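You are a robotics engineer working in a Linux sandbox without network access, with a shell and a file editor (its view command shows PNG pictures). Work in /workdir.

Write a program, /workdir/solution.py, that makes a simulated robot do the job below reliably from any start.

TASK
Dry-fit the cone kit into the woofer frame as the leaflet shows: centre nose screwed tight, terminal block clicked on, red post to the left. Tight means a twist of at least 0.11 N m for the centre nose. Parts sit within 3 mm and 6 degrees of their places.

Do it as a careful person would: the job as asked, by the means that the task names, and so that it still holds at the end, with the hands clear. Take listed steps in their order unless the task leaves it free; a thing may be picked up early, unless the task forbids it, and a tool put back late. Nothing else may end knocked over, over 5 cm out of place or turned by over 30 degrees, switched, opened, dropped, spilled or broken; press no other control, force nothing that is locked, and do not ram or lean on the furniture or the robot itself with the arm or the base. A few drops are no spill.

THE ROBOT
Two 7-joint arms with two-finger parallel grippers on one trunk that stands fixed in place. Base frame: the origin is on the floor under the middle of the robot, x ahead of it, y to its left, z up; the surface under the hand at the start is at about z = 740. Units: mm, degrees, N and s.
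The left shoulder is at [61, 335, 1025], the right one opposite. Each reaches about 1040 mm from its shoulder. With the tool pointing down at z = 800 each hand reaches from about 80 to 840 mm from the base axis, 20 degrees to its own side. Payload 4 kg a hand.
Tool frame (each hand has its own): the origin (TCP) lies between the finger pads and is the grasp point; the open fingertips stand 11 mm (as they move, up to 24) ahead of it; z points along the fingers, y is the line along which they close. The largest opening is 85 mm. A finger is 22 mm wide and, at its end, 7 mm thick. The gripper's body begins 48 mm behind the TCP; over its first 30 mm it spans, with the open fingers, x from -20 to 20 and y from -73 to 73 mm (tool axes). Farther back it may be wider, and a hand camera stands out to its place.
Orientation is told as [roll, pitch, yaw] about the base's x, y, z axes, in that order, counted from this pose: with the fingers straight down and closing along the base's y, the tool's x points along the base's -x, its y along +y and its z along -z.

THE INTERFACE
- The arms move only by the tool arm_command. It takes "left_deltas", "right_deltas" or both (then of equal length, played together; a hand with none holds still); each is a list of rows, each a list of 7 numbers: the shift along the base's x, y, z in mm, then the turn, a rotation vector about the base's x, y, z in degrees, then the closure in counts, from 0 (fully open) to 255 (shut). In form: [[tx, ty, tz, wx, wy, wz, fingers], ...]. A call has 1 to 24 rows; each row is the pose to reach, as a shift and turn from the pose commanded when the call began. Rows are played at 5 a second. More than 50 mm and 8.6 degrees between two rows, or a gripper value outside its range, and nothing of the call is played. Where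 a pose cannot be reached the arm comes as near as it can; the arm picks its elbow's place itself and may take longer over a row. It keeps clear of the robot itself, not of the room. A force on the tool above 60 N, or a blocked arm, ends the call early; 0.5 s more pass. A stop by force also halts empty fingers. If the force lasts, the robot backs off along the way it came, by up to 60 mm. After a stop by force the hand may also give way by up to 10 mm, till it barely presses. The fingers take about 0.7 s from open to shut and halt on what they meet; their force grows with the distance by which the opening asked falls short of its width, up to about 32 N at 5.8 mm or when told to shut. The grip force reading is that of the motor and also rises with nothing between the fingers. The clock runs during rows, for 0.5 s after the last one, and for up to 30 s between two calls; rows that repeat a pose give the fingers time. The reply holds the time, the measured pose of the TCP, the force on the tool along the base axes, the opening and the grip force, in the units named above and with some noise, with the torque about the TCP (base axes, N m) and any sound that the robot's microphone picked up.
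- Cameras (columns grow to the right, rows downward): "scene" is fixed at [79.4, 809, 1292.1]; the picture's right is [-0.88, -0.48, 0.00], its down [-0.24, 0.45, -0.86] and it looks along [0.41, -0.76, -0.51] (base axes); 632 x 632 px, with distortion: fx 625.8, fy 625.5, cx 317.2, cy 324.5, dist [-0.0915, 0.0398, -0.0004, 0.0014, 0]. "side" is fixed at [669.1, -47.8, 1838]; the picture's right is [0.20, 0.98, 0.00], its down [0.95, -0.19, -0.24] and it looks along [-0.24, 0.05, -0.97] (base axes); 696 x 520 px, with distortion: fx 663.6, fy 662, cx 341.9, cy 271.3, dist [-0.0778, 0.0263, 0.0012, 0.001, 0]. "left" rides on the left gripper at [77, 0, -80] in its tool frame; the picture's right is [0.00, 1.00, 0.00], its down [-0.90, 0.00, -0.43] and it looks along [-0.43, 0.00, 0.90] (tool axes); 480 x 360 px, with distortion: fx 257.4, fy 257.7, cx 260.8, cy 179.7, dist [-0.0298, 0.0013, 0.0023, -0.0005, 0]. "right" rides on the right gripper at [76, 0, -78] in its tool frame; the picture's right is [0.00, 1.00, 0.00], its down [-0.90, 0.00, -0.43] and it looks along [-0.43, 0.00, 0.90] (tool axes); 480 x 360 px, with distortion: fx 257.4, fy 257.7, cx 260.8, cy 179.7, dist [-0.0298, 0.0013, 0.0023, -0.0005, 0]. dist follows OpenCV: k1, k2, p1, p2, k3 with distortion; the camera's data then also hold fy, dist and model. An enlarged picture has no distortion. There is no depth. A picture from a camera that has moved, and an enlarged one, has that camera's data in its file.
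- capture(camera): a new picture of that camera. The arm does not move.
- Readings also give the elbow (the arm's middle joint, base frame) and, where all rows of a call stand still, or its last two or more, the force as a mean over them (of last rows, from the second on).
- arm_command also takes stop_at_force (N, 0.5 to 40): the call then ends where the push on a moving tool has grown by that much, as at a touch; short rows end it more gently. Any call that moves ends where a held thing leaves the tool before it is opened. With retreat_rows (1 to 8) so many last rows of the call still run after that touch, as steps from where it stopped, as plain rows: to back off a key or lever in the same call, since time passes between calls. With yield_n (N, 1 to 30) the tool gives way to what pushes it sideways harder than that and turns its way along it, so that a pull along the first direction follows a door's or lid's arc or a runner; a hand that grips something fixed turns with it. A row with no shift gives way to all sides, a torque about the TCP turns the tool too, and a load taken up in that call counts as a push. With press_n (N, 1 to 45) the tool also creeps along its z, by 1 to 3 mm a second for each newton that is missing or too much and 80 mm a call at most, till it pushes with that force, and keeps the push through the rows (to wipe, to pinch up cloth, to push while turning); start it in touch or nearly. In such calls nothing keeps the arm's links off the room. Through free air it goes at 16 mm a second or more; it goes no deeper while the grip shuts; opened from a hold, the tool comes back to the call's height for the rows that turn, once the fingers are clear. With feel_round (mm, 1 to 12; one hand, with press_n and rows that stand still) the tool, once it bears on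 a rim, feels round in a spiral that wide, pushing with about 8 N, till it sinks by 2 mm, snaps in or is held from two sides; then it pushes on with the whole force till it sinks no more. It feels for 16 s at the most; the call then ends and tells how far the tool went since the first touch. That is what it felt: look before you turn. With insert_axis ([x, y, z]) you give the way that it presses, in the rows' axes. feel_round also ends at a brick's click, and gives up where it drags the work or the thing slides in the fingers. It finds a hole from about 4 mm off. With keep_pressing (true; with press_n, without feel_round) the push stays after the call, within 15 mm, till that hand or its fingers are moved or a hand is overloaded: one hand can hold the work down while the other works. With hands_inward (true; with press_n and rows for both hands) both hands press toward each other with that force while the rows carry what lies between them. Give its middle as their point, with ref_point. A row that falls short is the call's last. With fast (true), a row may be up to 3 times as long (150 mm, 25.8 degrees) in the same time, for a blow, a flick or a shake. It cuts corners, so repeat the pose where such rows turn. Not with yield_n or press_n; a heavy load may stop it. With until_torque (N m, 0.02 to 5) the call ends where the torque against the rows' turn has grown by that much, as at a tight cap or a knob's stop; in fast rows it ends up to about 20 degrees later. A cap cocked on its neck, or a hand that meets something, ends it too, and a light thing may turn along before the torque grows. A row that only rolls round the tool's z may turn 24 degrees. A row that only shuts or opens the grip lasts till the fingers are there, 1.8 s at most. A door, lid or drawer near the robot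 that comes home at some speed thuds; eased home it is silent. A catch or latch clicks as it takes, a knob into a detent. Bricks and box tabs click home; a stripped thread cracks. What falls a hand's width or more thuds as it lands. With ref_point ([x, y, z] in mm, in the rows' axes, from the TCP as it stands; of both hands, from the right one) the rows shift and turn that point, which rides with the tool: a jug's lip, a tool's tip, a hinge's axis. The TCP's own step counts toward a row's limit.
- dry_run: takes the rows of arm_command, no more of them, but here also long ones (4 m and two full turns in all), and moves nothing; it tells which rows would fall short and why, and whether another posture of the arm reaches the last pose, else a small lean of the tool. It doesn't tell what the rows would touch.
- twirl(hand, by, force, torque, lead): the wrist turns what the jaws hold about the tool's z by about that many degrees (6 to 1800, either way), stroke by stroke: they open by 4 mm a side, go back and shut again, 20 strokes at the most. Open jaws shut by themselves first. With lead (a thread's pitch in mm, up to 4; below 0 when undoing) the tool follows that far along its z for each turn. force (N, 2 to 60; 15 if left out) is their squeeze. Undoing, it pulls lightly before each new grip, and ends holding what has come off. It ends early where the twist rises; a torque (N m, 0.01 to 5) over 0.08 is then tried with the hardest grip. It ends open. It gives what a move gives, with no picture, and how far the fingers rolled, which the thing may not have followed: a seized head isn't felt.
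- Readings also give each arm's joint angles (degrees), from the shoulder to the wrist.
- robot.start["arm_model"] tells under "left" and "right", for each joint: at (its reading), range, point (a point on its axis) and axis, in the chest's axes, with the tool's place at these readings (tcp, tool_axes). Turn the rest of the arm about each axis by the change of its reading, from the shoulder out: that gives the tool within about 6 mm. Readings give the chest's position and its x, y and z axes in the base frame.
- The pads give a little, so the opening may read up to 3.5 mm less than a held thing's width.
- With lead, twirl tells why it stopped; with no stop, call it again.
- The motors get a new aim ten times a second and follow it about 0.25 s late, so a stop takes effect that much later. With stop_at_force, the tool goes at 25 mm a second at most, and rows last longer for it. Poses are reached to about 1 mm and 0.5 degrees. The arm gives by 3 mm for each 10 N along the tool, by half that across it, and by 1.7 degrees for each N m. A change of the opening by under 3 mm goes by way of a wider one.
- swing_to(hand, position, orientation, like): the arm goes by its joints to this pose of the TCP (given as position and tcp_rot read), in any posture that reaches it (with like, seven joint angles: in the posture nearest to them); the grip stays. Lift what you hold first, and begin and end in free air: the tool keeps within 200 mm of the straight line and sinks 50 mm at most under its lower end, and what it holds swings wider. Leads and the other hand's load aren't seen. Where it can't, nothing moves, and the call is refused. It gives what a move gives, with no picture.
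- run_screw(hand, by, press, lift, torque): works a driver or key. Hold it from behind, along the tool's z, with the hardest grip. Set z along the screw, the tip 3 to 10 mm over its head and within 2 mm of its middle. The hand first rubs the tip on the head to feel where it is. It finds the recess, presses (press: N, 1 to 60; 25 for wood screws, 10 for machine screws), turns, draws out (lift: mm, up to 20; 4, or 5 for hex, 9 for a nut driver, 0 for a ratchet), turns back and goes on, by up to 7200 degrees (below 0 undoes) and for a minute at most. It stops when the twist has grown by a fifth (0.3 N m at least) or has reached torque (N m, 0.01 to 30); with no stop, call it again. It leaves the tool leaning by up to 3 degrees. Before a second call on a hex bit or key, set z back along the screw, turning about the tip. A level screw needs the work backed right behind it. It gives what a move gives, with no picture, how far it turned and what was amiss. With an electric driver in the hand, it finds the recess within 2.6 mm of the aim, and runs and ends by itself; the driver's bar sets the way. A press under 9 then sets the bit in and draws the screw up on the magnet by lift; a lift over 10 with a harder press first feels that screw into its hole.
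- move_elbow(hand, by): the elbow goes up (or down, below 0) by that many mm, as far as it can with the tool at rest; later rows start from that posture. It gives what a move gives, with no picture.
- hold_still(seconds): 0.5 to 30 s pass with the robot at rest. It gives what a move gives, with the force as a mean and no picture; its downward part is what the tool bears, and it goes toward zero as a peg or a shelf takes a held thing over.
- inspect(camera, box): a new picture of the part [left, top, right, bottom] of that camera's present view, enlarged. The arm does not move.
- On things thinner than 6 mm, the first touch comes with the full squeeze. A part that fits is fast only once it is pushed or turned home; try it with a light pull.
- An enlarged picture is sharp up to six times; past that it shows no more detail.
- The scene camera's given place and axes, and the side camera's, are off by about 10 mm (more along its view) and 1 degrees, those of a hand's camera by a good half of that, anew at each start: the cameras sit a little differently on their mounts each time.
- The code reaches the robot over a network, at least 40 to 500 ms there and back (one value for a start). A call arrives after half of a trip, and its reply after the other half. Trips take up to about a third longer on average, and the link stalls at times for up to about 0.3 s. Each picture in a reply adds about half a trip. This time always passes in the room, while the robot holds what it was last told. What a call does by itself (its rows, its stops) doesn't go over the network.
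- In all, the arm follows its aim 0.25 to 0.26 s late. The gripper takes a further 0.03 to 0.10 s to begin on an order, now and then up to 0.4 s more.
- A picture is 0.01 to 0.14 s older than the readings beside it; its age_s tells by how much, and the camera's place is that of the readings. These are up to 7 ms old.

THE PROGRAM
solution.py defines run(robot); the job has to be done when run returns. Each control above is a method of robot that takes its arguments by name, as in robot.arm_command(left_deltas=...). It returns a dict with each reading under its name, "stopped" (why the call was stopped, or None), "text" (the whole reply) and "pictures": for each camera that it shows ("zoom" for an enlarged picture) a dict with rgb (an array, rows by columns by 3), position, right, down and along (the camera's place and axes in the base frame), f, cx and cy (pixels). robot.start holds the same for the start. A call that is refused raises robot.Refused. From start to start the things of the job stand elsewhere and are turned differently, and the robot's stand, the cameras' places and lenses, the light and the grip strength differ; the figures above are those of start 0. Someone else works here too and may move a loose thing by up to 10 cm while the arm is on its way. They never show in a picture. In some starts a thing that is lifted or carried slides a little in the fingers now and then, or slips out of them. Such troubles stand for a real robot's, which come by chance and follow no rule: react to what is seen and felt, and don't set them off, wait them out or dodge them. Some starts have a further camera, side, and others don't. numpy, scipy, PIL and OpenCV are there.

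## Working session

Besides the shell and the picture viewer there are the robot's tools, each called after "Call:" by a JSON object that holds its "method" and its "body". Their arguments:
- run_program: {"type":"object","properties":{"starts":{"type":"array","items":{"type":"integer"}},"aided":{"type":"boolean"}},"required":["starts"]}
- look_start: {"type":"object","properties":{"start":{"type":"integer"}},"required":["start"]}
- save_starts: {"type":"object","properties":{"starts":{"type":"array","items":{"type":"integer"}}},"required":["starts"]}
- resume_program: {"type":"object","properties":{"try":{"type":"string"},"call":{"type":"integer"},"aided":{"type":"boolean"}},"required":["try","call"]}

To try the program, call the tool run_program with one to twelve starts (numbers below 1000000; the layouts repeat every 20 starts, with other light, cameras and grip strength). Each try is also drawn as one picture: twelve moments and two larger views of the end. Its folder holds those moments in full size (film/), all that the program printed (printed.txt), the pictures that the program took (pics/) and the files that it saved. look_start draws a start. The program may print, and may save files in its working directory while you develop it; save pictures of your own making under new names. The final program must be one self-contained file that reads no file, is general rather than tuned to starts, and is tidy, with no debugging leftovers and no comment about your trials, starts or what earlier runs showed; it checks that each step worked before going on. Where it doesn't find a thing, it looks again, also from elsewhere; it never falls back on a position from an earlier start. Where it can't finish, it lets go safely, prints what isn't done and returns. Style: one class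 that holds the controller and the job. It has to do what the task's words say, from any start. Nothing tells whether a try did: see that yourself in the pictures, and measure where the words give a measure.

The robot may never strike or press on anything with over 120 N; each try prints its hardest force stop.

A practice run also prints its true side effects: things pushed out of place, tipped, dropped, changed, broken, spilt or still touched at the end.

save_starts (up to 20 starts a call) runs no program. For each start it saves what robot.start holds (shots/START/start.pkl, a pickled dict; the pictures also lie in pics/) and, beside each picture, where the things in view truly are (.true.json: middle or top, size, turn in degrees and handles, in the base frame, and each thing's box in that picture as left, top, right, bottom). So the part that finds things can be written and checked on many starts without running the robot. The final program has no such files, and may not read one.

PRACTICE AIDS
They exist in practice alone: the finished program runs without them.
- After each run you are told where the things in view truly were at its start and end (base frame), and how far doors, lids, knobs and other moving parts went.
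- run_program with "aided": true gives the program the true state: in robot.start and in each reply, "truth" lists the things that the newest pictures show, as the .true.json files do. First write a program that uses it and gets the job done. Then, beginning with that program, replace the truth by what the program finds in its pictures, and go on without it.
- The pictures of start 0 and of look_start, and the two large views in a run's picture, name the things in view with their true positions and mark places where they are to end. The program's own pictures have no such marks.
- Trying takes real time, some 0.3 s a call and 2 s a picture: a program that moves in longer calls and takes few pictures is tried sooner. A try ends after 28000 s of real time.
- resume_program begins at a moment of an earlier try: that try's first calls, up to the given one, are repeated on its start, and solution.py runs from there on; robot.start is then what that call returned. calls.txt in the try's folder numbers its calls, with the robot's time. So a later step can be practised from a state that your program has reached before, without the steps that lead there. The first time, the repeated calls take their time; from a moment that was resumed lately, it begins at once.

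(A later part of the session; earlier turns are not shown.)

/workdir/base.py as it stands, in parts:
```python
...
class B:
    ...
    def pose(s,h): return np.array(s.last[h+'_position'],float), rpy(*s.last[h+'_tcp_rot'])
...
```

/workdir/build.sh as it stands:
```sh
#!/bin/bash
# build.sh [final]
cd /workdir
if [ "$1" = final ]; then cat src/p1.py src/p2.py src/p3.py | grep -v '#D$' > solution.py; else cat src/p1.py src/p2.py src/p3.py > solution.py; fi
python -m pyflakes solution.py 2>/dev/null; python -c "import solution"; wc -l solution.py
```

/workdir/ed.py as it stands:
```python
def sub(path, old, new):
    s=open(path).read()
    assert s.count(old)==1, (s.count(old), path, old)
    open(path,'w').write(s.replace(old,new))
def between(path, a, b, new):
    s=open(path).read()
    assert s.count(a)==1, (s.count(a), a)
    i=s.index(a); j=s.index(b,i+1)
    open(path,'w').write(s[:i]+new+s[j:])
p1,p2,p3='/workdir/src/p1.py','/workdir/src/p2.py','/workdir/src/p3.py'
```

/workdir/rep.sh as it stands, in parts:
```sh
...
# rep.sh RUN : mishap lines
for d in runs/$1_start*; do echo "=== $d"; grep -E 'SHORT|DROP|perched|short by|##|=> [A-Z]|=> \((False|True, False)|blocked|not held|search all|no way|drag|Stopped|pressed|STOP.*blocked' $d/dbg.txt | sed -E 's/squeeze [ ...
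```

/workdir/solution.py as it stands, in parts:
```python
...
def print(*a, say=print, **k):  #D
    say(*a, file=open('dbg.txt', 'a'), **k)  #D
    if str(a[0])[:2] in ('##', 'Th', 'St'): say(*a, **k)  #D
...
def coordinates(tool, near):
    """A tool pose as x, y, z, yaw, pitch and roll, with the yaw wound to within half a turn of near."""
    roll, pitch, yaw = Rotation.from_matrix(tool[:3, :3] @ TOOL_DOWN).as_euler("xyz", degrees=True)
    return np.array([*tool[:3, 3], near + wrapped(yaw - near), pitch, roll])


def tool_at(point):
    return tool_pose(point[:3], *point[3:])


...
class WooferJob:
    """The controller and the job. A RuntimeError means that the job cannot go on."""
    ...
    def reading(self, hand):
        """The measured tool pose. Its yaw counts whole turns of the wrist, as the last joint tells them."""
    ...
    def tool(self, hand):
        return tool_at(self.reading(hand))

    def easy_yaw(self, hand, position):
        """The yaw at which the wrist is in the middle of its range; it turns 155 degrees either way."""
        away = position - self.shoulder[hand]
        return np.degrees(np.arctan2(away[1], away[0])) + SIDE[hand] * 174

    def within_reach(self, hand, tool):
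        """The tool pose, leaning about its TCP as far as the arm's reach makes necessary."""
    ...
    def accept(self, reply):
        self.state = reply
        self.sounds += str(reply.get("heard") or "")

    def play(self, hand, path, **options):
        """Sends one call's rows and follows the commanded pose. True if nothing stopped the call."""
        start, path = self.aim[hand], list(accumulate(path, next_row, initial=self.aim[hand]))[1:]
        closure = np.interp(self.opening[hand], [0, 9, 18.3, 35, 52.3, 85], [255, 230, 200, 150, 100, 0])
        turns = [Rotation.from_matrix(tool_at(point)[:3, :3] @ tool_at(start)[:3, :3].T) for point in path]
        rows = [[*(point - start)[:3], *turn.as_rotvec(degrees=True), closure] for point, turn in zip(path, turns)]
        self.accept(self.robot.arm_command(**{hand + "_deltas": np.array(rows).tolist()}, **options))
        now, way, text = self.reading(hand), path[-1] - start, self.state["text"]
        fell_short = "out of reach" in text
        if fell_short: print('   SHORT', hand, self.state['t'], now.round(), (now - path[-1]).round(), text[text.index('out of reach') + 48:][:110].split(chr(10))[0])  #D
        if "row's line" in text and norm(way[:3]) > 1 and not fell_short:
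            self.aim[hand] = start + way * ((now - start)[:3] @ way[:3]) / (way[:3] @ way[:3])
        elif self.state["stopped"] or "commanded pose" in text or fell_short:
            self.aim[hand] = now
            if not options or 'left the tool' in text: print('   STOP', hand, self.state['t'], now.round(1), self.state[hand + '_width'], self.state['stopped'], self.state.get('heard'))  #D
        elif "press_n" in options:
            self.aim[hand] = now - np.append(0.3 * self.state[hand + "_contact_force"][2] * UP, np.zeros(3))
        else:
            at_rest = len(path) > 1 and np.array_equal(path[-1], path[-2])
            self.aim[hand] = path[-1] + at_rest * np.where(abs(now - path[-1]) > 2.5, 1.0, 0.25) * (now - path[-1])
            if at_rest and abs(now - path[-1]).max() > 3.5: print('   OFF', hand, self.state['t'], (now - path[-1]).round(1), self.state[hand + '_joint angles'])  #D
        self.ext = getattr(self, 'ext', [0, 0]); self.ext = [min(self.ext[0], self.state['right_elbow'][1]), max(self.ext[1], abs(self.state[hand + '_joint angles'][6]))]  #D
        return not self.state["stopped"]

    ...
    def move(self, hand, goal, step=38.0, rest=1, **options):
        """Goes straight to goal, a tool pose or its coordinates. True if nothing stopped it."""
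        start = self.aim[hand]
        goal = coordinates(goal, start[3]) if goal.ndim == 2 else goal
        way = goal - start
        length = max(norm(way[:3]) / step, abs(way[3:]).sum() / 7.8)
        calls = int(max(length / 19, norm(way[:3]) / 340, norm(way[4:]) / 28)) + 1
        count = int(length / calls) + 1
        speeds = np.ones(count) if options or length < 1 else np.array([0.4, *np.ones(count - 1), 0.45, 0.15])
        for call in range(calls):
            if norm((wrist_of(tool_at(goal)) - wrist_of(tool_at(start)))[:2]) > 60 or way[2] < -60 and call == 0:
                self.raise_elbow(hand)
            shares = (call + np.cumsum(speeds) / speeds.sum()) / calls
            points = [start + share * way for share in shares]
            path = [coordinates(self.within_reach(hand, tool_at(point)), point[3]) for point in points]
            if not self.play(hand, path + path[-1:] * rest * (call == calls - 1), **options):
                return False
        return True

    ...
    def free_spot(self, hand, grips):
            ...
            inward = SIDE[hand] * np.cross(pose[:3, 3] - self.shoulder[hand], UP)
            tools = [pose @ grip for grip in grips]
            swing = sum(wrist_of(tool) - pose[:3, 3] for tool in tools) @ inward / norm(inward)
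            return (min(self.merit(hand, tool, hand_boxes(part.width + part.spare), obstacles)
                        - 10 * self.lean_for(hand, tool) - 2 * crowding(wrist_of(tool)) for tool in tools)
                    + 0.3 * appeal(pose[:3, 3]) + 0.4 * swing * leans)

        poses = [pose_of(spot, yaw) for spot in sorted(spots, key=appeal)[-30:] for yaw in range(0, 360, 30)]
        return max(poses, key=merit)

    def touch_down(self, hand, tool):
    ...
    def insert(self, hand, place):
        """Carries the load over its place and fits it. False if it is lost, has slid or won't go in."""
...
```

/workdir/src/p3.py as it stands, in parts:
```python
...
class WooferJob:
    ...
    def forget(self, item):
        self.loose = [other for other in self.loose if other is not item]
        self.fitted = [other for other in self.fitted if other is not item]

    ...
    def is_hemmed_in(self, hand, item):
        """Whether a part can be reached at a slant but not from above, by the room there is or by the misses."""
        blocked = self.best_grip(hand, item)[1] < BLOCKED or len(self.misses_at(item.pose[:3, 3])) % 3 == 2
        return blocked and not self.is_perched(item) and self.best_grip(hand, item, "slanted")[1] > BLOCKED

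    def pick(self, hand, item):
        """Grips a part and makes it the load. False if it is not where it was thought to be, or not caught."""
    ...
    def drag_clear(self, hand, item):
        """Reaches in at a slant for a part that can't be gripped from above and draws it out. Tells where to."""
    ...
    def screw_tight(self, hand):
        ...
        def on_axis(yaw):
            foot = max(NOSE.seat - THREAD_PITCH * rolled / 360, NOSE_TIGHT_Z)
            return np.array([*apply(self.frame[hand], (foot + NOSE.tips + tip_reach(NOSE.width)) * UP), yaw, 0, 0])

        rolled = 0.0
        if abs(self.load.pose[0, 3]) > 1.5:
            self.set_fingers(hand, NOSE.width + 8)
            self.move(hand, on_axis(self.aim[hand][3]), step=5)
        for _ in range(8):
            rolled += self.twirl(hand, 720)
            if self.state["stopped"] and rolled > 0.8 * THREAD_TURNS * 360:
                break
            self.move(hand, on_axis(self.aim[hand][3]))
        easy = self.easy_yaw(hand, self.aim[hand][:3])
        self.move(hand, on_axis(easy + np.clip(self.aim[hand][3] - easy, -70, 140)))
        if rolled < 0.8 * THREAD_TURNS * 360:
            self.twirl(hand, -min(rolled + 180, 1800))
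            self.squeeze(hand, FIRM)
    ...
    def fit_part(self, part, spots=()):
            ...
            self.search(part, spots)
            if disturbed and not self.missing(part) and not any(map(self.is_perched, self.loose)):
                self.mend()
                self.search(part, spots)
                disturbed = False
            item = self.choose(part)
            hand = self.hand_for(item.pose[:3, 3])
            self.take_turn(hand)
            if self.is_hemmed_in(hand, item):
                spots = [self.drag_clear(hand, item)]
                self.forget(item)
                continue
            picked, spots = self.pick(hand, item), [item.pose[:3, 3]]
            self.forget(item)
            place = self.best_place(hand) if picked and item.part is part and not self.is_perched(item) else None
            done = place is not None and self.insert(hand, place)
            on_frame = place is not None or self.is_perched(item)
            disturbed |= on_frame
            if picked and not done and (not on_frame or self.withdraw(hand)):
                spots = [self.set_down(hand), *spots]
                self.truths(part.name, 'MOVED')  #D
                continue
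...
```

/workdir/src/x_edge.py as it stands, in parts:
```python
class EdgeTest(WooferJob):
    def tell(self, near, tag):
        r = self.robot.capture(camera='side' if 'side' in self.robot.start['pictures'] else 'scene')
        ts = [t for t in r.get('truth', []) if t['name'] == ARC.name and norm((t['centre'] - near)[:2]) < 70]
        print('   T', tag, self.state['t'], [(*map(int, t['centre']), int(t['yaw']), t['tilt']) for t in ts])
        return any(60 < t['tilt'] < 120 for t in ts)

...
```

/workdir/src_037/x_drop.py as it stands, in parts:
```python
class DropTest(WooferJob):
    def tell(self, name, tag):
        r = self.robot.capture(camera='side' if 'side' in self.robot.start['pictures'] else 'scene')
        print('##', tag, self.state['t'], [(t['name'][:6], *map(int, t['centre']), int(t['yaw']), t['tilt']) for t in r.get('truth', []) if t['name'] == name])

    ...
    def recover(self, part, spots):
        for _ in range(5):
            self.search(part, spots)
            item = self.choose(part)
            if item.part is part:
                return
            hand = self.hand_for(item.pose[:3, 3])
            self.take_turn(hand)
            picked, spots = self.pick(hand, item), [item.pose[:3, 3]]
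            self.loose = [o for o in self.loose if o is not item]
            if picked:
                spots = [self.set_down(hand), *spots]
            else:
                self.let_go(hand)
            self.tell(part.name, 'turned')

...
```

```bash
cd /workdir; for d in runs/038*; do echo == $d; grep -E ' T |COCK|MENDED|centred|check treble|SHORT|##|FAILED| down ' $d/dbg.txt | grep -v 'set down' | sed -E 's/ +/ /g' | cut -c1-130; done
```

```text
== runs/038_start400
 check treble q1.00 [0.1 0.2] -0.0 True frame q0.67 [0. 0.6] 0.3 #35
 => COCKED 461.2 [('treble', 479, 60, 814, 114, 0)] [-465. 146.]
 check treble q1.00 [-0.6 0.1] -0.0 True frame q0.89 [-0.7 0.2] -0.3 #40
 => MENDED 463.8 [('treble', 479, 60, 814, 114, 0)] [-465. 146.]
 => COCKED 478.7 [('treble', 479, 60, 814, 112, 0)] [-465. 146.]
 check treble q1.00 [-0.7 0.1] -0.0 True frame q0.87 [ 0.1 -0.1] -0.3 #41
 => MENDED 482.8 [('treble', 479, 60, 814, 112, 0)] [-465. 146.]
 => COCKED 495.8 [('treble', 479, 60, 814, 113, 0)] [-465. 146.]
 check treble q1.00 [-0.1 -0.4] 0.0 True frame q0.93 [ 0. -0.2] -0.4 #42
 => MENDED 497.9 [('treble', 479, 60, 814, 113, 0)] [-465. 146.]
 T dropped 542.0 [(531, -273, 745, 30, 0)]
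 T dropped 589.6 [(600, -203, 745, -1, 0)]
 T dropped 639.0 [(603, -200, 745, 0, 0)]
 T dropped 686.9 [(603, -202, 745, -5, 0)]
 T dropped 739.1 [(600, -182, 745, 178, 0)]
 T dropped 787.3 [(526, -233, 745, -159, 0)]
 T dropped 837.9 [(482, -226, 745, 3, 0)]
== runs/038_start404
 check treble q1.00 [-0. 0.6] -0.0 True frame q0.64 [-0.1 -0.1] 0.0 #39
 => COCKED 571.7 [('treble', 432, 9, 817, -33, 12)] [-382. 146.]
 check treble q0.51 [ 2.5 -2.4] 0.0 True frame q0.65 [0.6 0.1] -0.4 #44
 check treble q0.64 [3. 0.4] 0.0 True frame q0.50 [-0.7 -0.5] -0.7 #45
## mend treble cone
 centred 49.1 [-0.2, 0.3, 1.0]
 centred 51.6 [-0.7, -0.2, 0.4]
 => MENDED 604.7 [('treble', 429, 11, 814, -34, 0)] [-382. 146.]
 => COCKED 619.9 [('treble', 429, 10, 814, -36, 0)] [-382. 146.]
 check treble q1.00 [-0.4 0.1] -0.0 True frame q0.81 [0.3 0.3] -0.4 #46
 => MENDED 622.2 [('treble', 429, 10, 814, -36, 0)] [-382. 146.]
 => COCKED 636.4 [('treble', 429, 11, 814, -40, 0)] [-382. 146.]
 check treble q1.00 [-0.3 0.2] -0.0 True frame q0.85 [0.3 0.1] -0.3 #47
 => MENDED 638.7 [('treble', 429, 11, 814, -40, 0)] [-382. 146.]
 SHORT right 675.6 [ 509. -168. 801. -208. 1. 61.] [ -6. -11. -5. 1. -1. -0.] row 8 (row 8: joint 6 at its end (1 is at the should
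 SHORT right 676.6 [ 510. -166. 822. -208. 1. 61.] [ 1. 2. -88. 0. 0. -0.] row 2 (row 2: joint 6 at its end (1 is at the shoulder)
 T dropped 689.8 [(485, -210, 745, 154, 0)]
 SHORT right 728.3 [ 508. -170. 797. -208. 1. 62.] [ -7. -14. -8. 1. -1. 1.] row 7 (row 7: joint 6 at its end (1 is at the shoulde
 SHORT right 729.3 [ 508. -170. 824. -208. 0. 61.] [ 0. 1. -87. 0. -0. -1.] row 2 (row 2: joint 6 at its end (1 is at the shoulder
 T dropped 742.2 [(478, -224, 745, -30, 0)]
 T dropped 788.5 []
 squeeze 3.0 13.3 12.0 SHORT right 816.1 [ 494. -176. 923. -212. 0. 55.] [ 0. 19. 1. -1. 0. -16.] row 3 (row 3: joint 6 at its end
 SHORT right 819.9 [ 494. -181. 880. -211. 0. 60.] [ 0. 5. 23. 0. 0. -3.] row 9 (row 9: joint 6 at its end (1 is at the shoulder);
 SHORT right 821.0 [ 495. -183. 868. -210. 1. 62.] [ 1. 12. 76. -0. 1. -10.] row 1 (row 1: joint 6 at its end (1 is at the shoulde
 SHORT right 823.3 [ 496. -180. 870. -210. 1. 61.] [-20. -34. -22. 0. -2. 3.] row 2 (row 2: joint 6 at its end (1 is at the should
 SHORT right 824.4 [ 497. -179. 880. -210. 1. 61.] [ 1. 0. -31. 1. 0. -0.] row 2 (row 2: joint 6 at its end (1 is at the shoulder)
 T dropped 839.1 [(443, -271, 745, 146, 180)]
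 squeeze 3.0 13.6 17.6 SHORT right 866.0 [ 493. -197. 919. -206. -0. 66.] [-1. -2. 0. 4. -0. -2.] row 12 (row 12: joint 6 at its e
 SHORT right 872.3 [ 494. -195. 822. -208. 0. 67.] [ 0. 0. 33. 2. 0. -1.] row 6 (row 6: joint 6 at its end (1 is at the shoulder);
 SHORT right 874.6 [ 496. -194. 824. -208. 1. 67.] [-20. -39. -17. 0. -3. 4.] row 2 (row 2: joint 6 at its end (1 is at the should
 SHORT right 875.7 [ 497. -192. 846. -208. 1. 66.] [ 1. 2. -72. 1. -0. -1.] row 2 (row 2: joint 6 at its end (1 is at the shoulder
 T dropped 888.1 [(481, -218, 754, -28, 90)]
 down 917.7 [ 0.2 0.3 -0.4 0.1 -0.1 0.1] [30.2, 59.0, -14.8, 86.1, 44.4, 75.2, 111.2] 9.9 stopped in row 8 (right hand): the force
 T turned 931.4 [(482, -200, 745, 6, 180)]
 T dropped 991.5 [(465, -200, 745, -115, 180)]
 squeeze 3.0 13.0 12.1 SHORT right 1019.8 [ 442. -184. 916. -252. 0. -40.] [ 8. -4. 1. 48. 0. 26.] row 4 (row 4: joint 4, 5 at its
 SHORT right 1020.7 [ 442. -184. 915. -252. 0. -40.] [ 5. -1. 64. 23. -3. 7.] row 1 (row 1: joint 4, 5 at its end (1 is at the sho
 SHORT right 1021.5 [ 443. -184. 912. -253. 0. -40.] [ 9. -3. 126. 47. 0. 26.] row 1 (row 1: joint 4, 5 at its end (1 is at the sh
 SHORT right 1024.6 [ 430. -188. 932. -253. 0. -39.] [ 17. 5. -18. 0. 0. 0.] row 6 (row 6: joint 4, 5 at its end (1 is at the shou
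 T dropped 1041.1 [(402, -200, 745, 104, 0)]
== runs/038_start407
 check treble q1.00 [-0.1 0.1] 0.0 True frame q0.92 [-0.2 0.4] 0.2 #33
 => COCKED 445.2 [('treble', 480, -41, 814, -90, 0)] [-416. 149.]
 check treble q0.86 [-0. -0.8] -0.0 True frame q0.74 [0.2 0. ] -0.1 #38
 => MENDED 447.3 [('treble', 480, -41, 814, -90, 0)] [-416. 149.]
 => COCKED 461.9 [('treble', 481, -40, 814, -90, 0)] [-416. 149.]
 check treble q0.93 [ 0.4 -0.2] -0.0 True frame q0.83 [-0.1 0.1] -0.1 #39
 => MENDED 464.4 [('treble', 481, -40, 814, -90, 0)] [-416. 149.]
 => COCKED 478.1 [('treble', 480, -41, 814, -90, 0)] [-416. 149.]
 check treble q0.93 [-0.1 -0.4] 0.0 True frame q0.81 [-0.1 -0.1] -0.1 #40
 => MENDED 480.8 [('treble', 480, -41, 814, -90, 0)] [-416. 149.]
 squeeze 3.0 13.1 10.3 SHORT right 507.6 [ 331. -190. 914. -288. 4. -56.] [0. 0. 0. 5. 2. 4.] row 13 (row 13: the arm would meet t
 SHORT right 511.1 [ 331. -190. 906. -289. 4. -56.] [-0. 0. 57. 5. 2. 4.] row 2 (row 2: the arm would meet the robot's body; short
 SHORT right 511.9 [ 331. -190. 906. -289. 4. -56.] [ 0. 0. 122. 11. 4. 9.] row 1 (row 1: the arm would meet the robot's body; sho
 T dropped 535.7 [(394, -217, 754, 71, 90)]
 down 567.4 [ 0.1 -0.1 -0.5 0.4 0.1 0.2] [69.6, 48.5, 14.3, 126.4, 46.6, 37.2, -72.9] 10.0 stopped in row 8 (right hand): the forc
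 T turned 580.6 [(347, -210, 745, 37, 180)]
 SHORT right 612.3 [ 329. -190. 919. -291. 3. -61.] [ 0. 0. 64. 5. 2. 5.] row 1 (row 1: the arm would meet the robot's body; short
 SHORT right 613.1 [ 329. -190. 919. -291. 3. -60.] [ 0. 0. 129. 9. 3. 9.] row 1 (row 1: the arm would meet the robot's body; shor
 T dropped 638.0 [(365, -210, 745, -113, 0)]
 SHORT right 672.8 [ 329. -190. 916. -290. 4. -59.] [-0. 0. 62. 5. 2. 5.] row 1 (row 1: the arm would meet the robot's body; short
 SHORT right 673.7 [ 329. -190. 916. -290. 4. -59.] [ -0. 0. 128. 10. 4. 9.] row 1 (row 1: the arm would meet the robot's body; sh
 T dropped 698.6 [(369, -208, 754, 77, 90)]
 down 729.9 [-0.7 0.1 -0.5 0.1 -0. -0. ] [68.9, 48.3, 13.6, 126.2, 46.5, 37.6, -72.8] 9.5 stopped in row 9 (right hand): the force
 T turned 743.2 [(345, -213, 745, 31, 0)]
 squeeze 3.0 13.4 11.5 SHORT right 774.4 [ 330. -190. 915. -288. 4. -56.] [ 0. -0. -0. 6. 2. 5.] row 12 (row 12: the arm would mee
 SHORT right 777.6 [ 330. -190. 910. -289. 4. -56.] [ 0. 0. 59. 5. 2. 4.] row 2 (row 2: the arm would meet the robot's body; short
 SHORT right 778.4 [ 330. -190. 910. -289. 4. -57.] [ 0. 0. 124. 11. 3. 9.] row 1 (row 1: the arm would meet the robot's body; sho
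 T dropped 802.8 [(308, -185, 745, -111, 0)]
 T dropped 850.5 [(344, -238, 745, -151, 0)]
 squeeze 3.0 13.4 9.7 SHORT right 879.5 [ 330. -191. 917. -290. 3. -57.] [ 0. -0. 0. 4. 1. 4.] row 12 (row 12: the arm would meet 
 SHORT right 881.7 [ 329. -191. 915. -290. 4. -57.] [-0. -0. 63. 5. 2. 5.] row 1 (row 1: the arm would meet the robot's body; shor
 SHORT right 882.5 [ 329. -190. 916. -290. 4. -57.] [ 0. -0. 129. 10. 4. 9.] row 1 (row 1: the arm would meet the robot's body; sh
 T dropped 907.2 [(412, -218, 745, 81, 0)]
 T dropped 953.9 [(357, -233, 745, 29, 0)]
== runs/038_start411
 check treble q1.00 [-0.3 0.3] -0.0 True frame q0.92 [-0.3 0.4] 0.1 #33
 => COCKED 506.0 [('treble', 481, 61, 814, 80, 0)] [-331. 161.]
 check treble q1.00 [0.5 0.1] -0.0 True frame q0.85 [ 0.4 -0.2] -2.0 #38
 => MENDED 509.6 [('treble', 481, 61, 814, 80, 0)] [-331. 161.]
 => COCKED 524.4 [('treble', 480, 61, 814, 86, 0)] [-331. 161.]
 check treble q1.00 [-0.3 -0.2] -0.0 True frame q0.90 [0. 0.1] -2.1 #39
 => MENDED 526.7 [('treble', 480, 61, 814, 86, 0)] [-331. 161.]
 => COCKED 543.6 [('treble', 481, 64, 817, 87, 11)] [-331. 161.]
 check treble q0.56 [0.4 3.8] 0.0 True frame q0.64 [-0.3 0.4] -2.0 #40
 check treble q0.50 [0.9 1.8] 0.0 True frame q0.68 [ 0.2 -0.3] -2.1 #41
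## mend treble cone
 centred 51.9 [1.2, 0.1, 0.4]
 centred 50.3 [-0.2, 0.4, 0.2]
 => MENDED 580.3 [('treble', 480, 61, 814, 87, 0)] [-331. 161.]
 T dropped 628.3 [(348, -61, 745, -119, 0)]
 T dropped 678.7 [(348, -58, 745, -124, 0)]
 T dropped 728.8 [(356, -66, 745, -119, 0)]
 squeeze 3.0 13.0 14.6 SHORT right 758.4 [ 327. -33. 919. -227. 1. -39.] [ 16. -13. 2. 43. 1. 28.] row 3 (row 3: joint 4, 5 at its
 SHORT right 759.3 [ 327. -31. 917. -228. 1. -38.] [ 9. -5. 64. 21. -3. 8.] row 1 (row 1: joint 4, 5 at its end (1 is at the shoul
 SHORT right 760.2 [ 328. -31. 914. -228. 1. -38.] [ 17. -11. 127. 42. 1. 28.] row 1 (row 1: joint 4, 5 at its end (1 is at the sh
 SHORT right 766.8 [ 305. -50. 956. -228. 1. -37.] [ 1. 1. -61. -0. 0. -18.] row 1 (row 1: joint 1, 4, 5 at its end (1 is at the s
 SHORT right 767.8 [ 305. -50. 957. -228. 1. -37.] [ 1. 1. -123. -0. 1. -37.] row 1 (row 1: joint 1, 4, 5 at its end (1 is at the 
 T dropped 778.7 [(367, 6, 745, 131, 180)]
 T dropped 831.0 [(355, -31, 745, 80, 180)]
 squeeze 3.0 13.1 13.6 SHORT right 860.9 [ 326. -21. 920. -224. 0. -40.] [16. -3. 1. 45. 1. 28.] row 4 (row 4: joint 4, 5 at its e
 SHORT right 862.1 [ 327. -19. 916. -226. 1. -40.] [ 9. 1. 61. 21. -3. 7.] row 2 (row 2: joint 4, 5 at its end (1 is at the should
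 SHORT right 863.0 [ 328. -18. 913. -226. 1. -40.] [ 17. 1. 124. 43. 1. 29.] row 1 (row 1: joint 4, 5 at its end (1 is at the shou
 SHORT right 866.3 [ 317. -26. 933. -226. 1. -40.] [ 13. 13. -18. 0. -0. 0.] row 6 (row 6: joint 4, 5 at its end (1 is at the shou
 T dropped 882.5 []
 T dropped 894.8 [(401, 50, 745, -46, 180)]
```

```bash
cd /workdir; cat > src/x_short.py <<'EOF'


def run(robot):
    import time
    j = WooferJob(robot)
    for rows in ([[0, 0, -50, 0, 0, 0, 0]], [[0, 0, -50, 0, 0, 0, 0], [600, 0, 0, 0, 0, 0, 0], [0, 0, -50, 0, 0, 0, 0]], [[0, 0, -200, 0, 0, 0, 0], [0, 0, -200, 0, 80, 0, 0]], [[0, 300, 0, 0, 0, 0, 0]]):
        r = robot.dry_run(right_deltas=rows)
        print('##', {k: v for k, v in r.items() if k != 'pictures'})
    print('##', robot.hold_still(seconds=0.5)['t'])
EOF
./build.sh; cat src/x_short.py >> solution.py
```

```text
1677 solution.py
```

Call:
{"method": "run_program", "body": {"starts": [400], "aided": true}}

```text
start 400: the program ran to its end; ended at 2 s after 5 calls; force stops 0; side effects: none; picture: runs/039_start400/film.png
truly, at the start (base frame, mm): voice coil middle [595.0, -3.0, 769.0], turned 69.0 degrees; spider ring middle [417.0, 442.0, 746.0], turned -2.0 degrees; woofer cone middle [387.0, 259.0, 755.0], turned -1.0 degrees; treble cone middle [548.0, -85.0, 750.0], turned 114.0 degrees; gasket arc middle [414.0, -143.0, 745.0], turned -142.0 degrees; gasket arc middle [470.0, -402.0, 745.0], turned 118.0 degrees; gasket arc middle [543.0, -230.0, 745.0], turned 81.0 degrees; gasket arc middle [359.0, -275.0, 745.0], turned 64.0 degrees; centre nose middle [660.0, -270.0, 760.0], turned 178.0 degrees; terminal block middle [642.0, -324.0, 750.0], turned -57.0 degrees; woofer frame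 middle [466.0, 60.0, 782.0], turned -90.0 degrees
truly, at the end (base frame, mm): voice coil middle [595.0, -3.0, 769.0], turned 69.0 degrees; spider ring middle [417.0, 442.0, 746.0], turned -2.0 degrees; woofer cone middle [387.0, 259.0, 755.0], turned -1.0 degrees; treble cone middle [548.0, -85.0, 750.0], turned 114.0 degrees; gasket arc middle [414.0, -143.0, 745.0], turned -142.0 degrees; gasket arc middle [470.0, -402.0, 745.0], turned 118.0 degrees; gasket arc middle [543.0, -230.0, 745.0], turned 81.0 degrees; gasket arc middle [359.0, -275.0, 745.0], turned 64.0 degrees; centre nose middle [660.0, -270.0, 760.0], turned 178.0 degrees; terminal block middle [642.0, -324.0, 750.0], turned -57.0 degrees; woofer frame middle [466.0, 60.0, 782.0], turned -90.0 degrees
et arc', 'centre': [470.0, -402.0, 745.0], 'size': [102.0, 28.0, 10.0], 'yaw': 118.0, 'tilt': 0, 'foot_top_z': [740.0, 750.0]}, {'name': 'gasket arc', 'centre': [543.0, -230.0, 745.0], 'size': [102.0, 28.0, 10.0], 'yaw': 81.0, 'tilt': 0, 'foot_top_z': [740.0, 750.0]}, {'name': 'gasket arc', 'centre': [359.0, -275.0, 745.0], 'size': [102.0, 28.0, 10.0], 'yaw': 64.0, 'tilt': 0, 'foot_top_z': [740.0, 750.0]}, {'name': 'centre nose', 'centre': [660.0, -270.0, 760.0], 'size': [23.0, 23.0, 41.0], 'yaw': 178.0, 'tilt': 0, 'foot_top_z': [740.0, 781.0]}, {'name': 'terminal block', 'centre': [642.0, -324.0, 750.0], 'size': [32.0, 16.0, 21.0], 'yaw': -57.0, 'tilt': 0, 'foot_top_z': [740.0, 761.0]}, {'name': 'woofer frame', 'centre': [466.0, 60.0, 782.0], 'size': [158.0, 185.0, 84.0], 'yaw': -90.0, 'tilt': 0, 'foot_top_z': [740.0, 824.0]}]}
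## {'stopped': None, 'text': 'every row is in reach', 'every row is in reach': '', 'truth': [{'name': 'voice coil', 'centre': [595.0, -3.0, 769.0], 'size': [27.0, 25.0, 58.0], 'yaw': 69.0, 'tilt': 0, 'foot_top_z': [740.0, 798.0]}, {'name': 'spider ring', 'centre': [417.0, 442.0, 746.0], 'size': [72.0, 68.0, 12.0], 'yaw': -2.0, 'tilt': 0, 'foot_top_z': [740.0, 752.0]}, {'name': 'woofer cone', 'centre': [387.0, 259.0, 755.0], 'size': [144.0, 144.0, 30.0], 'yaw': -1.0, 'tilt': 0, 'foot_top_z': [740.0, 770.0]}, {'name': 'treble cone', 'centre': [548.0, -85.0, 750.0], 'size': [52.0, 49.0, 20.0], 'yaw': 114.0, 'tilt': 0, 'foot_top_z': [740.0, 760.0]}, {'name': 'gasket arc', 'centre': [414.0, -143.0, 745.0], 'size': [102.0, 28.0, 10.0], 'yaw': -142.0, 'tilt': 0, 'foot_top_z': [740.0, 750.0]}, {'name': 'gasket arc', 'centre': [470.0, -402.0, 745.0], 'size': [102.0, 28.0, 10.0], 'yaw': 118.0, 'tilt': 0, 'foot_top_z': [740.0, 750.0]}, {'name': 'gasket arc', 'centre': [543.0, -230.0, 745.0], 'size': [102.0, 28.0, 10.0], 'yaw': 81.0, 'tilt': 0, 'foot_top_z': [740.0, 750.0]}, {'name': 'gasket arc', 'centre': [359.0, -275.0, 745.0], 'size': [102.0, 28.0, 10.0], 'yaw': 64.0, 'tilt': 0, 'foot_top_z': [740.0, 750.0]}, {'name': 'centre nose', 'centre': [660.0, -270.0, 760.0], 'size': [23.0, 23.0, 41.0], 'yaw': 178.0, 'tilt': 0, 'foot_top_z': [740.0, 781.0]}, {'name': 'terminal block', 'centre': [642.0, -324.0, 750.0], 'size': [32.0, 16.0, 21.0], 'yaw': -57.0, 'tilt': 0, 'foot_top_z': [740.0, 761.0]}, {'name': 'woofer frame', 'centre': [466.0, 60.0, 782.0], 'size': [158.0, 185.0, 84.0], 'yaw': -90.0, 'tilt': 0, 'foot_top_z': [740.0, 824.0]}]}
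## 1.5
```

```bash
cd /workdir; sed -E "s/'truth'.*//" runs/039_start400/dbg.txt | cut -c1-600
```

```text
## {'stopped': None, 'text': 'every row is in reach', 'every row is in reach': '', 
## {'stopped': None, 'text': 'right hand would fall short: row 2, 3 (row 2: joint 6 at its end (1 is at the shoulder); short by 359.0 mm and 0.0 degrees; another posture of the arm reaches the last pose)', 'right hand would fall short': 'row 2, 3 (row 2: joint 6 at its end (1 is at the shoulder); short by 359.0 mm and 0.0 degrees; another posture of the arm reaches the last pose)', 
## {'stopped': None, 'text': 'right hand would fall short: row 2 (row 2: joint 6 at its end (1 is at the shoulder); short by 0.0 mm and 26.0 degrees; no clear posture reaches the last pose from here; it does with the tool turned by [4.0, -21.0, -21.0] degrees about the base axes)', 'right hand would fall short': 'row 2 (row 2: joint 6 at its end (1 is at the shoulder); short by 0.0 mm and 26.0 degrees; no clear posture reaches the last pose from here; it does with the tool turned by [4.0, -21.0, -21.0] degrees about the base axes)', 
## {'stopped': None, 'text': 'every row is in reach', 'every row is in reach': '', 
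## 1.5
```

```bash
cd /workdir; cat > /tmp/e.py <<'EOF'
import sys; sys.path.insert(0,'/workdir')
from ed import *
between(p3,'    def play(self, hand, path, **options):','        now, way, text = self.reading(hand)','''    def rows_for(self, hand, path):
        """The named argument that takes the hand from its commanded pose along a path of coordinates."""
        start = self.aim[hand]
        closure = np.interp(self.opening[hand], [0, 9, 18.3, 35, 52.3, 85], [255, 230, 200, 150, 100, 0])
        turns = [Rotation.from_matrix(tool_at(point)[:3, :3] @ tool_at(start)[:3, :3].T) for point in path]
        rows = [[*(point - start)[:3], *turn.as_rotvec(degrees=True), closure] for point, turn in zip(path, turns)]
        return {hand + "_deltas": np.array(rows).tolist()}

    def reachable_path(self, hand, points):
        return [coordinates(self.within_reach(hand, tool_at(point)), point[3]) for point in points]

    def can_follow(self, hand, tools):
        """Whether the arm, going up and across from where it is, reaches these tool poses in turn."""
        stops = [coordinates(tool, self.easy_yaw(hand, tool[:3, 3])) for tool in tools]
        stops = [*(end + [0, 0, 130, 0, 0, 0] for end in (self.aim[hand], stops[0])), *stops]
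        path = self.reachable_path(hand, np.vstack([np.linspace(a, b, 7) for a, b in zip(stops, stops[1:])]))
        reply = self.robot.dry_run(**self.rows_for(hand, path))
        if 'short' in reply['text']: print('   dry', stops[-1].round(), reply['text'][28:120])  #D
        return "every row is in reach" in reply["text"]

    def play(self, hand, path, **options):
        """Sends one call's rows and follows the commanded pose. True if nothing stopped the call."""
        start, path = self.aim[hand], list(accumulate(path, next_row, initial=self.aim[hand]))[1:]
        self.accept(self.robot.arm_command(**self.rows_for(hand, path), **options))
''')
sub(p3,'''            points = [start + share * way for share in shares]
            path = [coordinates(self.within_reach(hand, tool_at(point)), point[3]) for point in points]
''','''            path = self.reachable_path(hand, start + shares[:, None] * way)
''')
sub(p3,'''        return max(poses, key=merit)
''','''        best = sorted(poses, key=merit, reverse=True)[:60:2]
        return next((pose for pose in best if self.can_follow(hand, [pose @ grip for grip in grips])), best[0])
''')
EOF
python /tmp/e.py; ./build.sh; cat src/x_drop.py >> solution.py
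```

```text
1694 solution.py
```

Call:
{"method": "run_program", "body": {"starts": [406,401,407,411], "aided": true}}

```text
start 406: the program crashed; ended at 201 s after 112 calls; force stops 0; side effects: wf coil is still touched; picture: runs/040_start406/film.png
truly, at the start (base frame, mm): voice coil middle [361.0, 161.0, 769.0], turned -124.0 degrees; spider ring middle [267.0, 259.0, 746.0], turned 145.0 degrees; woofer cone middle [479.0, 318.0, 755.0], turned -149.0 degrees; treble cone middle [496.0, -221.0, 750.0], turned -135.0 degrees; gasket arc middle [309.0, -172.0, 745.0], turned 67.0 degrees; gasket arc middle [236.0, -103.0, 745.0], turned -86.0 degrees; gasket arc middle [444.0, -120.0, 745.0], turned -26.0 degrees; gasket arc middle [329.0, -295.0, 745.0], turned -111.0 degrees; centre nose middle [563.0, -269.0, 760.0], turned 155.0 degrees; terminal block middle [614.0, -260.0, 750.0], turned 38.0 degrees; woofer frame middle [416.0, 10.0, 782.0], turned -90.0 degrees; leaflet middle [759.0, 39.0, 873.0], turned -86.0 degrees
truly, at the end (base frame, mm): voice coil middle [507.0, 127.0, 753.0], turned -26.0 degrees; spider ring middle [267.0, 259.0, 746.0], turned 145.0 degrees; woofer cone middle [479.0, 318.0, 755.0], turned -149.0 degrees; treble cone middle [496.0, -221.0, 750.0], turned -135.0 degrees; gasket arc middle [309.0, -172.0, 745.0], turned 67.0 degrees; gasket arc middle [236.0, -103.0, 745.0], turned -86.0 degrees; gasket arc middle [444.0, -120.0, 745.0], turned -26.0 degrees; gasket arc middle [329.0, -295.0, 745.0], turned -111.0 degrees; centre nose middle [563.0, -269.0, 760.0], turned 155.0 degrees; terminal block middle [296.0, 101.0, 750.0], turned -71.0 degrees; woofer frame middle [416.0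, 10.0, 782.0], turned -90.0 degrees; leaflet middle [759.0, 39.0, 873.0], turned -86.0 degrees; torn driver middle [510.0, 570.0, 754.0], turned -90.0 degrees
## dropped 111.9 [('termin', 296, 101, 750, -71, 0)]
## END 123.3 [('termin', 296, 101, 750, -71, 0)]
## dropped 169.9 [('voice ', 507, 127, 753, -27, 90)]
Traceback (most recent call last):
  File "solution.py", line 1771, in run
    DropTest(robot).run()
    ~~~~~~~~~~~~~~~~~~~^^
  File "solution.py", line 1749, in run
    self.recover(part, [spot])
    ~~~~~~~~~~~~^^^^^^^^^^^^^^
  File "solution.py", line 1737, in recover
    spots = [self.set_down(hand), *spots]
             ~~~~~~~~~~~~~^^^^^^
  File "solution.py", line 1426, in set_down
    spot = self.free_spot(hand, grips)
  File "solution.py", line 1401, in free_spot
    return next((pose for pose in best if self.can_follow(hand, [pose @ grip for grip in grips])), best[0])
  File "solution.py", line 1401, in <genexpr>
    return next((pose for pose in best if self.can_follow(hand, [pose @ grip for grip in grips])), best[0])
                                          ~~~~~~~~~~~~~~~^^^^^^^^^^^^^^^^^^^^^^^^^^^^^^^^^^^^^^^
  File "solution.py", line 843, in can_follow
    reply = self.robot.dry_run(**self.rows_for(hand, path))
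Refused: the rows must be a list of 1 to 24 entries

start 401: the program crashed; ended at 164 s after 75 calls; force stops 0; side effects: wf terminal is still touched; picture: runs/040_start401/film.png
truly, at the start (base frame, mm): voice coil middle [317.0, 32.0, 769.0], turned -172.0 degrees; spider ring middle [316.0, 366.0, 746.0], turned -149.0 degrees; woofer cone middle [546.0, 275.0, 755.0], turned -111.0 degrees; treble cone middle [577.0, -84.0, 750.0], turned -76.0 degrees; gasket arc middle [436.0, -374.0, 745.0], turned 78.0 degrees; gasket arc middle [365.0, -259.0, 745.0], turned -159.0 degrees; gasket arc middle [544.0, -337.0, 745.0], turned -86.0 degrees; gasket arc middle [484.0, -95.0, 745.0], turned -129.0 degrees; centre nose middle [684.0, -200.0, 760.0], turned -164.0 degrees; terminal block middle [712.0, -281.0, 750.0], turned -27.0 degrees; woofer frame middle [466.0, 60.0, 782.0], turned -90.0 degrees; leaflet middle [761.0, 116.0, 873.0], turned -92.0 degrees
truly, at the end (base frame, mm): voice coil middle [317.0, 32.0, 769.0], turned -172.0 degrees; spider ring middle [316.0, 366.0, 746.0], turned -149.0 degrees; woofer cone middle [546.0, 275.0, 755.0], turned -111.0 degrees; treble cone middle [577.0, -84.0, 750.0], turned -76.0 degrees; gasket arc middle [436.0, -374.0, 745.0], turned 78.0 degrees; gasket arc middle [365.0, -259.0, 745.0], turned -159.0 degrees; gasket arc middle [544.0, -337.0, 745.0], turned -86.0 degrees; gasket arc middle [484.0, -95.0, 745.0], turned -129.0 degrees; centre nose middle [684.0, -200.0, 760.0], turned -164.0 degrees; terminal block middle [534.0, -199.0, 756.0], turned -80.0 degrees; woofer frame middle [466.0, 60.0, 782.0], turned -90.0 degrees; round grille middle [460.0, 620.0,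 744.0], turned -90.0 degrees; torn driver middle [560.0, 620.0, 754.0], turned -90.0 degrees; leaflet middle [761.0, 116.0, 873.0], turned -92.0 degrees
## dropped 120.2 [('termin', 534, -200, 756, -6, 90)]
Traceback (most recent call last):
  File "solution.py", line 1771, in run
    DropTest(robot).run()
    ~~~~~~~~~~~~~~~~~~~^^
  File "solution.py", line 1749, in run
    self.recover(part, [spot])
    ~~~~~~~~~~~~^^^^^^^^^^^^^^
  File "solution.py", line 1737, in recover
    spots = [self.set_down(hand), *spots]
             ~~~~~~~~~~~~~^^^^^^
  File "solution.py", line 1426, in set_down
    spot = self.free_spot(hand, grips)
  File "solution.py", line 1401, in free_spot
    return next((pose for pose in best if self.can_follow(hand, [pose @ grip for grip in grips])), best[0])
  File "solution.py", line 1401, in <genexpr>
    return next((pose for pose in best if self.can_follow(hand, [pose @ grip for grip in grips])), best[0])
                                          ~~~~~~~~~~~~~~~^^^^^^^^^^^^^^^^^^^^^^^^^^^^^^^^^^^^^^^
  File "solution.py", line 843, in can_follow
    reply = self.robot.dry_run(**self.rows_for(hand, path))
Refused: the rows must be a list of 1 to 24 entries

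start 407: the program crashed; ended at 611 s after 334 calls; force stops 0; side effects: wf terminal is still touched; picture: runs/040_start407/film.png
truly, at the start (base frame, mm): voice coil middle [536.0, 89.0, 769.0], turned 59.0 degrees; spider ring middle [399.0, 273.0, 746.0], turned -167.0 degrees; woofer cone middle [561.0, 291.0, 755.0], turned 56.0 degrees; treble cone middle [457.0, -219.0, 750.0], turned -96.0 degrees; gasket arc middle [317.0, -14.0, 745.0], turned -62.0 degrees; gasket arc middle [389.0, -449.0, 745.0], turned -96.0 degrees; gasket arc middle [661.0, -311.0, 745.0], turned -38.0 degrees; gasket arc middle [312.0, -137.0, 745.0], turned -119.0 degrees; centre nose middle [636.0, -179.0, 760.0], turned -34.0 degrees; terminal block middle [443.0, -367.0, 750.0], turned -144.0 degrees; woofer frame middle [467.0, -40.0, 782.0], turned -90.0 degrees
truly, at the end (base frame, mm): voice coil middle [537.0, -87.0, 753.0], turned -163.0 degrees; spider ring middle [399.0, 273.0, 746.0], turned -167.0 degrees; woofer cone middle [561.0, 291.0, 755.0], turned 56.0 degrees; treble cone middle [457.0, -219.0, 750.0], turned -96.0 degrees; gasket arc middle [317.0, -14.0, 745.0], turned -62.0 degrees; gasket arc middle [389.0, -449.0, 745.0], turned -96.0 degrees; gasket arc middle [661.0, -311.0, 745.0], turned -38.0 degrees; gasket arc middle [312.0, -137.0, 745.0], turned -119.0 degrees; centre nose middle [546.0, -176.0, 752.0], turned -156.0 degrees; terminal block middle [592.0, -121.0, 751.0], turned 31.0 degrees; woofer frame middle [467.0, -40.0, 782.0], turned -90.0 degrees; leaflet middle [789.0, 46.0, 873.0], turned -93.0 degrees; bezel ring middle [360.0, 520.0, 755.0], turned -90.0 degrees; round grille middle [460.0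, 520.0, 744.0], turned -90.0 degrees; torn driver middle [560.0, 520.0, 754.0], turned -90.0 degrees; driver middle [440.0, 620.0, 754.0], turned -90.0 degrees
## dropped 82.1 [('termin', 396, -314, 750, -155, 0)]
## END 84.6 [('termin', 396, -314, 750, -155, 0)]
## dropped 117.9 [('voice ', 537, -87, 753, -163, 90)]
## turned 197.1 [('voice ', 537, -87, 753, -163, 90)]
## turned 269.4 [('voice ', 537, -87, 753, -163, 90)]
## turned 351.0 [('voice ', 537, -87, 753, -163, 90)]
## turned 428.8 [('voice ', 537, -87, 753, -163, 90)]
## turned 504.9 [('voice ', 537, -87, 753, -163, 90)]
## END 504.9 [('voice ', 537, -87, 753, -163, 90)]
## dropped 532.8 [('centre', 546, -176, 752, -156, 90)]
## END 542.9 [('centre', 546, -176, 752, -156, 90)]
## dropped 577.5 [('termin', 593, -121, 750, 31, 180)]
Traceback (most recent call last):
  File "solution.py", line 1771, in run
    DropTest(robot).run()
    ~~~~~~~~~~~~~~~~~~~^^
  File "solution.py", line 1749, in run
    self.recover(part, [spot])
    ~~~~~~~~~~~~^^^^^^^^^^^^^^
  File "solution.py", line 1737, in recover
    spots = [self.set_down(hand), *spots]
             ~~~~~~~~~~~~~^^^^^^
  File "solution.py", line 1426, in set_down
    spot = self.free_spot(hand, grips)
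  File "solution.py", line 1401, in free_spot
    return next((pose for pose in best if self.can_follow(hand, [pose @ grip for grip in grips])), best[0])
  File "solution.py", line 1401, in <genexpr>
    return next((pose for pose in best if self.can_follow(hand, [pose @ grip for grip in grips])), best[0])
                                          ~~~~~~~~~~~~~~~^^^^^^^^^^^^^^^^^^^^^^^^^^^^^^^^^^^^^^^
  File "solution.py", line 843, in can_follow
    reply = self.robot.dry_run(**self.rows_for(hand, path))
Refused: the rows must be a list of 1 to 24 entries

start 411: the program crashed; ended at 145 s after 71 calls; force stops 0; side effects: wf terminal is still touched; picture: runs/040_start411/film.png
truly, at the start (base frame, mm): voice coil middle [412.0, 182.0, 769.0], turned -105.0 degrees; spider ring middle [339.0, 481.0, 746.0], turned 157.0 degrees; woofer cone middle [542.0, 311.0, 755.0], turned 62.0 degrees; treble cone middle [598.0, -122.0, 750.0], turned 82.0 degrees; gasket arc middle [312.0, 226.0, 745.0], turned 113.0 degrees; gasket arc middle [304.0, -159.0, 745.0], turned -89.0 degrees; gasket arc middle [477.0, -245.0, 745.0], turned -52.0 degrees; gasket arc middle [454.0, -135.0, 745.0], turned 144.0 degrees; centre nose middle [527.0, -54.0, 760.0], turned -27.0 degrees; terminal block middle [552.0, -188.0, 750.0], turned 23.0 degrees; woofer frame middle [466.0, 60.0, 782.0], turned -90.0 degrees; leaflet middle [795.0, 120.0, 873.0], turned -93.0 degrees; torn driver middle [560.0, 620.0, 754.0], turned -90.0 degrees; round grille middle [460.0, 620.0, 744.0], turned -90.0 degrees; bezel ring middle [360.0, 620.0, 755.0], turned -90.0 degrees
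truly, at the end (base frame, mm): voice coil middle [412.0, 182.0, 769.0], turned -105.0 degrees; spider ring middle [339.0, 481.0, 746.0], turned 157.0 degrees; woofer cone middle [542.0, 311.0, 755.0], turned 62.0 degrees; treble cone middle [598.0, -122.0, 750.0], turned 82.0 degrees; gasket arc middle [312.0, 226.0, 745.0], turned 113.0 degrees; gasket arc middle [304.0, -159.0, 745.0], turned -89.0 degrees; gasket arc middle [477.0, -245.0, 745.0], turned -52.0 degrees; gasket arc middle [454.0, -135.0, 745.0], turned 144.0 degrees; centre nose middle [527.0, -54.0, 760.0], turned -27.0 degrees; terminal block middle [281.0, -5.0, 748.0], turned -127.0 degrees; woofer frame middle [466.0, 60.0, 782.0], turned -90.0 degrees; bezel ring middle [360.0, 620.0, 755.0], turned -90.0 degrees; round grille middle [460.0, 620.0, 744.0], turned -90.0 degrees; torn driver middle [560.0, 620.0, 754.0], turned -90.0 degrees; driver middle [440.0, 720.0, 754.0], turned -90.0 degrees
## dropped 115.1 [('termin', 280, -6, 748, -127, 90)]
Traceback (most recent call last):
  File "solution.py", line 1771, in run
    DropTest(robot).run()
    ~~~~~~~~~~~~~~~~~~~^^
  File "solution.py", line 1749, in run
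    self.recover(part, [spot])
    ~~~~~~~~~~~~^^^^^^^^^^^^^^
  File "solution.py", line 1737, in recover
    spots = [self.set_down(hand), *spots]
             ~~~~~~~~~~~~~^^^^^^
  File "solution.py", line 1426, in set_down
    spot = self.free_spot(hand, grips)
  File "solution.py", line 1401, in free_spot
    return next((pose for pose in best if self.can_follow(hand, [pose @ grip for grip in grips])), best[0])
  File "solution.py", line 1401, in <genexpr>
    return next((pose for pose in best if self.can_follow(hand, [pose @ grip for grip in grips])), best[0])
                                          ~~~~~~~~~~~~~~~^^^^^^^^^^^^^^^^^^^^^^^^^^^^^^^^^^^^^^^
  File "solution.py", line 843, in can_follow
    reply = self.robot.dry_run(**self.rows_for(hand, path))
Refused: the rows must be a list of 1 to 24 entries
```

```bash
cd /workdir; for d in runs/040*; do echo == $d; grep -E 'dry|SHORT|set down' $d/dbg.txt | sed -E 's/squeeze [0-9. ]+//; s/ +/ /g' | cut -c1-110 | awk '/dry/{n++; if(n>1) next} /set down/{if(n>1) print "  (" n " dry)"; n=0} {print}'; done
```

```text
== runs/040_start401
== runs/040_start406
 dry [ 584. -146. 810. -240. 45. 0.] row 7, 8, 9, 10, 11, 12, 13, 14, 15, 16, 17, 18, 19, 20, 21 (row 7: joint
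== runs/040_start407
== runs/040_start411
```

```bash
cd /workdir; sed -i 's/np.linspace(a, b, 7) for a, b in zip(stops/np.linspace(a, b, 6) for a, b in zip(stops/' src/p3.py; sed -n 8,36p runs/040_start407/dbg.txt | sed -E 's/ +/ /g' | cut -c1-200; python - <<'EOF'
import sys; sys.path.insert(0,'/workdir')
from ed import *
sub('/workdir/src/x_drop.py','''            picked, spots = self.pick(hand, item), [item.pose[:3, 3]]
            self.loose = [o''','''            if self.is_hemmed_in(hand, item):
                spots = [self.drag_clear(hand, item)]
                self.forget(item)
                continue
            picked, spots = self.pick(hand, item), [item.pose[:3, 3]]
            self.loose = [o''')
sub('/workdir/src/x_drop.py',"print('##', tag","print('   T', tag")
sub('/workdir/src/x_drop.py',"for _ in range(5):\n            self.search","for _ in range(8):\n            self.search")
EOF
```

```text
voice coil right t 93.1 at [537. 90. 833. -75. -0. -0.] grip [ 0. 0. 58. -75. 0. 0.] room 22 20 plain look q0.92 [-0.4 -3.2] #20
 squeeze 3.0 26.4 8.8## dropped 117.9 [('voice ', 537, -87, 753, -163, 90)]
 ELBOW right 120.0 [ 225.1 4.4 1223.6] 46 [289.9, -71.5, 1264.0] [-0.3 -0.2 -0.1 -0.1 -0.1 -0. ] None
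 ELBOW right 127.2 [ 261.6 -450.7 1375.9] 41 [227.5, -372.4, 1409.2] [-0.4 -0.1 -0.2 0.3 0.1 0.3] None
 search voice coil [ 550. -178. 740.] 13 [] #21
 ELBOW right 134.4 [ 324.5 -393.3 1344.9] 41 [284.0, -333.4, 1377.2] [-0.1 -0.2 -0.2 0.1 0.2 0.2] None
 perched [(0.26, 53, -34, 42, 6), (-0.04, 55, -45, 34, 49)] #23 [(56, -45, 13, 90)]
 search voice coil [ 550. -178. 740.] 13 [] #24
 perched [(0.25, 45, -32, 42, 13), (-0.09, 55, -46, 34, 32)] #26 [(56, -46, 13, 90)]
 search all voice coil [] #34
 search voice coil [523. -15. 740.] 38 [(array([539., -89.]), -74, 1, 0.66)] #35
 no way [ 539.5 -88.3 840.4 -253.3 0. -0.1] stopped in row 5 (right hand): the force on the tool changed by as much as was asked; the commanded pose now lies on the row's line, as far along as the too
## turned 197.1 [('voice ', 537, -87, 753, -163, 90)]
 search voice coil [539. -89. 740.] 13 [] #36
 perched [(0.22, 49, -34, 41, 10), (-0.11, 55, -45, 35, 48)] #38 [(56, -46, 13, 90)]
 search voice coil [539. -89. 740.] 13 [] #39
 perched [(0.21, 53, -34, 40, 6), (-0.14, 55, -46, 35, 46)] #41 [(57, -47, 13, 90)]
 search all voice coil [] #49
 search voice coil [523. -15. 740.] 38 [(array([539., -89.]), -73, 1, 0.7)] #50
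 no way [539.8 -88.5 840.5 -73.4 0.1 0. ] stopped in row 5 (right hand): the force on the tool changed by as much as was asked; the commanded pose now lies on the row's line, as far along as the tool 
## turned 269.4 [('voice ', 537, -87, 753, -163, 90)]
 search voice coil [539. -89. 740.] 13 [] #51
 perched [(0.18, 49, -34, 43, 8), (-0.17, 56, -45, 38, 19)] #53 [(56, -48, 13, 90)]
 search voice coil [539. -89. 740.] 13 [] #54
 perched [(0.19, 45, -32, 41, 12), (-0.17, 55, -45, 37, 18)] #56 [(56, -47, 13, 90)]
 search all voice coil [] #64
 search voice coil [524. -16. 740.] 38 [(array([539., -89.]), -74, 1, 0.7)] #65
 no way [539.8 -88.9 840.7 106.4 0.1 -0.1] stopped in row 5 (left hand): the force on the tool changed by as much as was asked; the commanded pose now lies on the row's line, as far along as the tool 
## turned 351.0 [('voice ', 537, -87, 753, -163, 90)]
```

```bash
cd /workdir; ./build.sh; cat src/x_drop.py >> solution.py
```

```text
1694 solution.py
```

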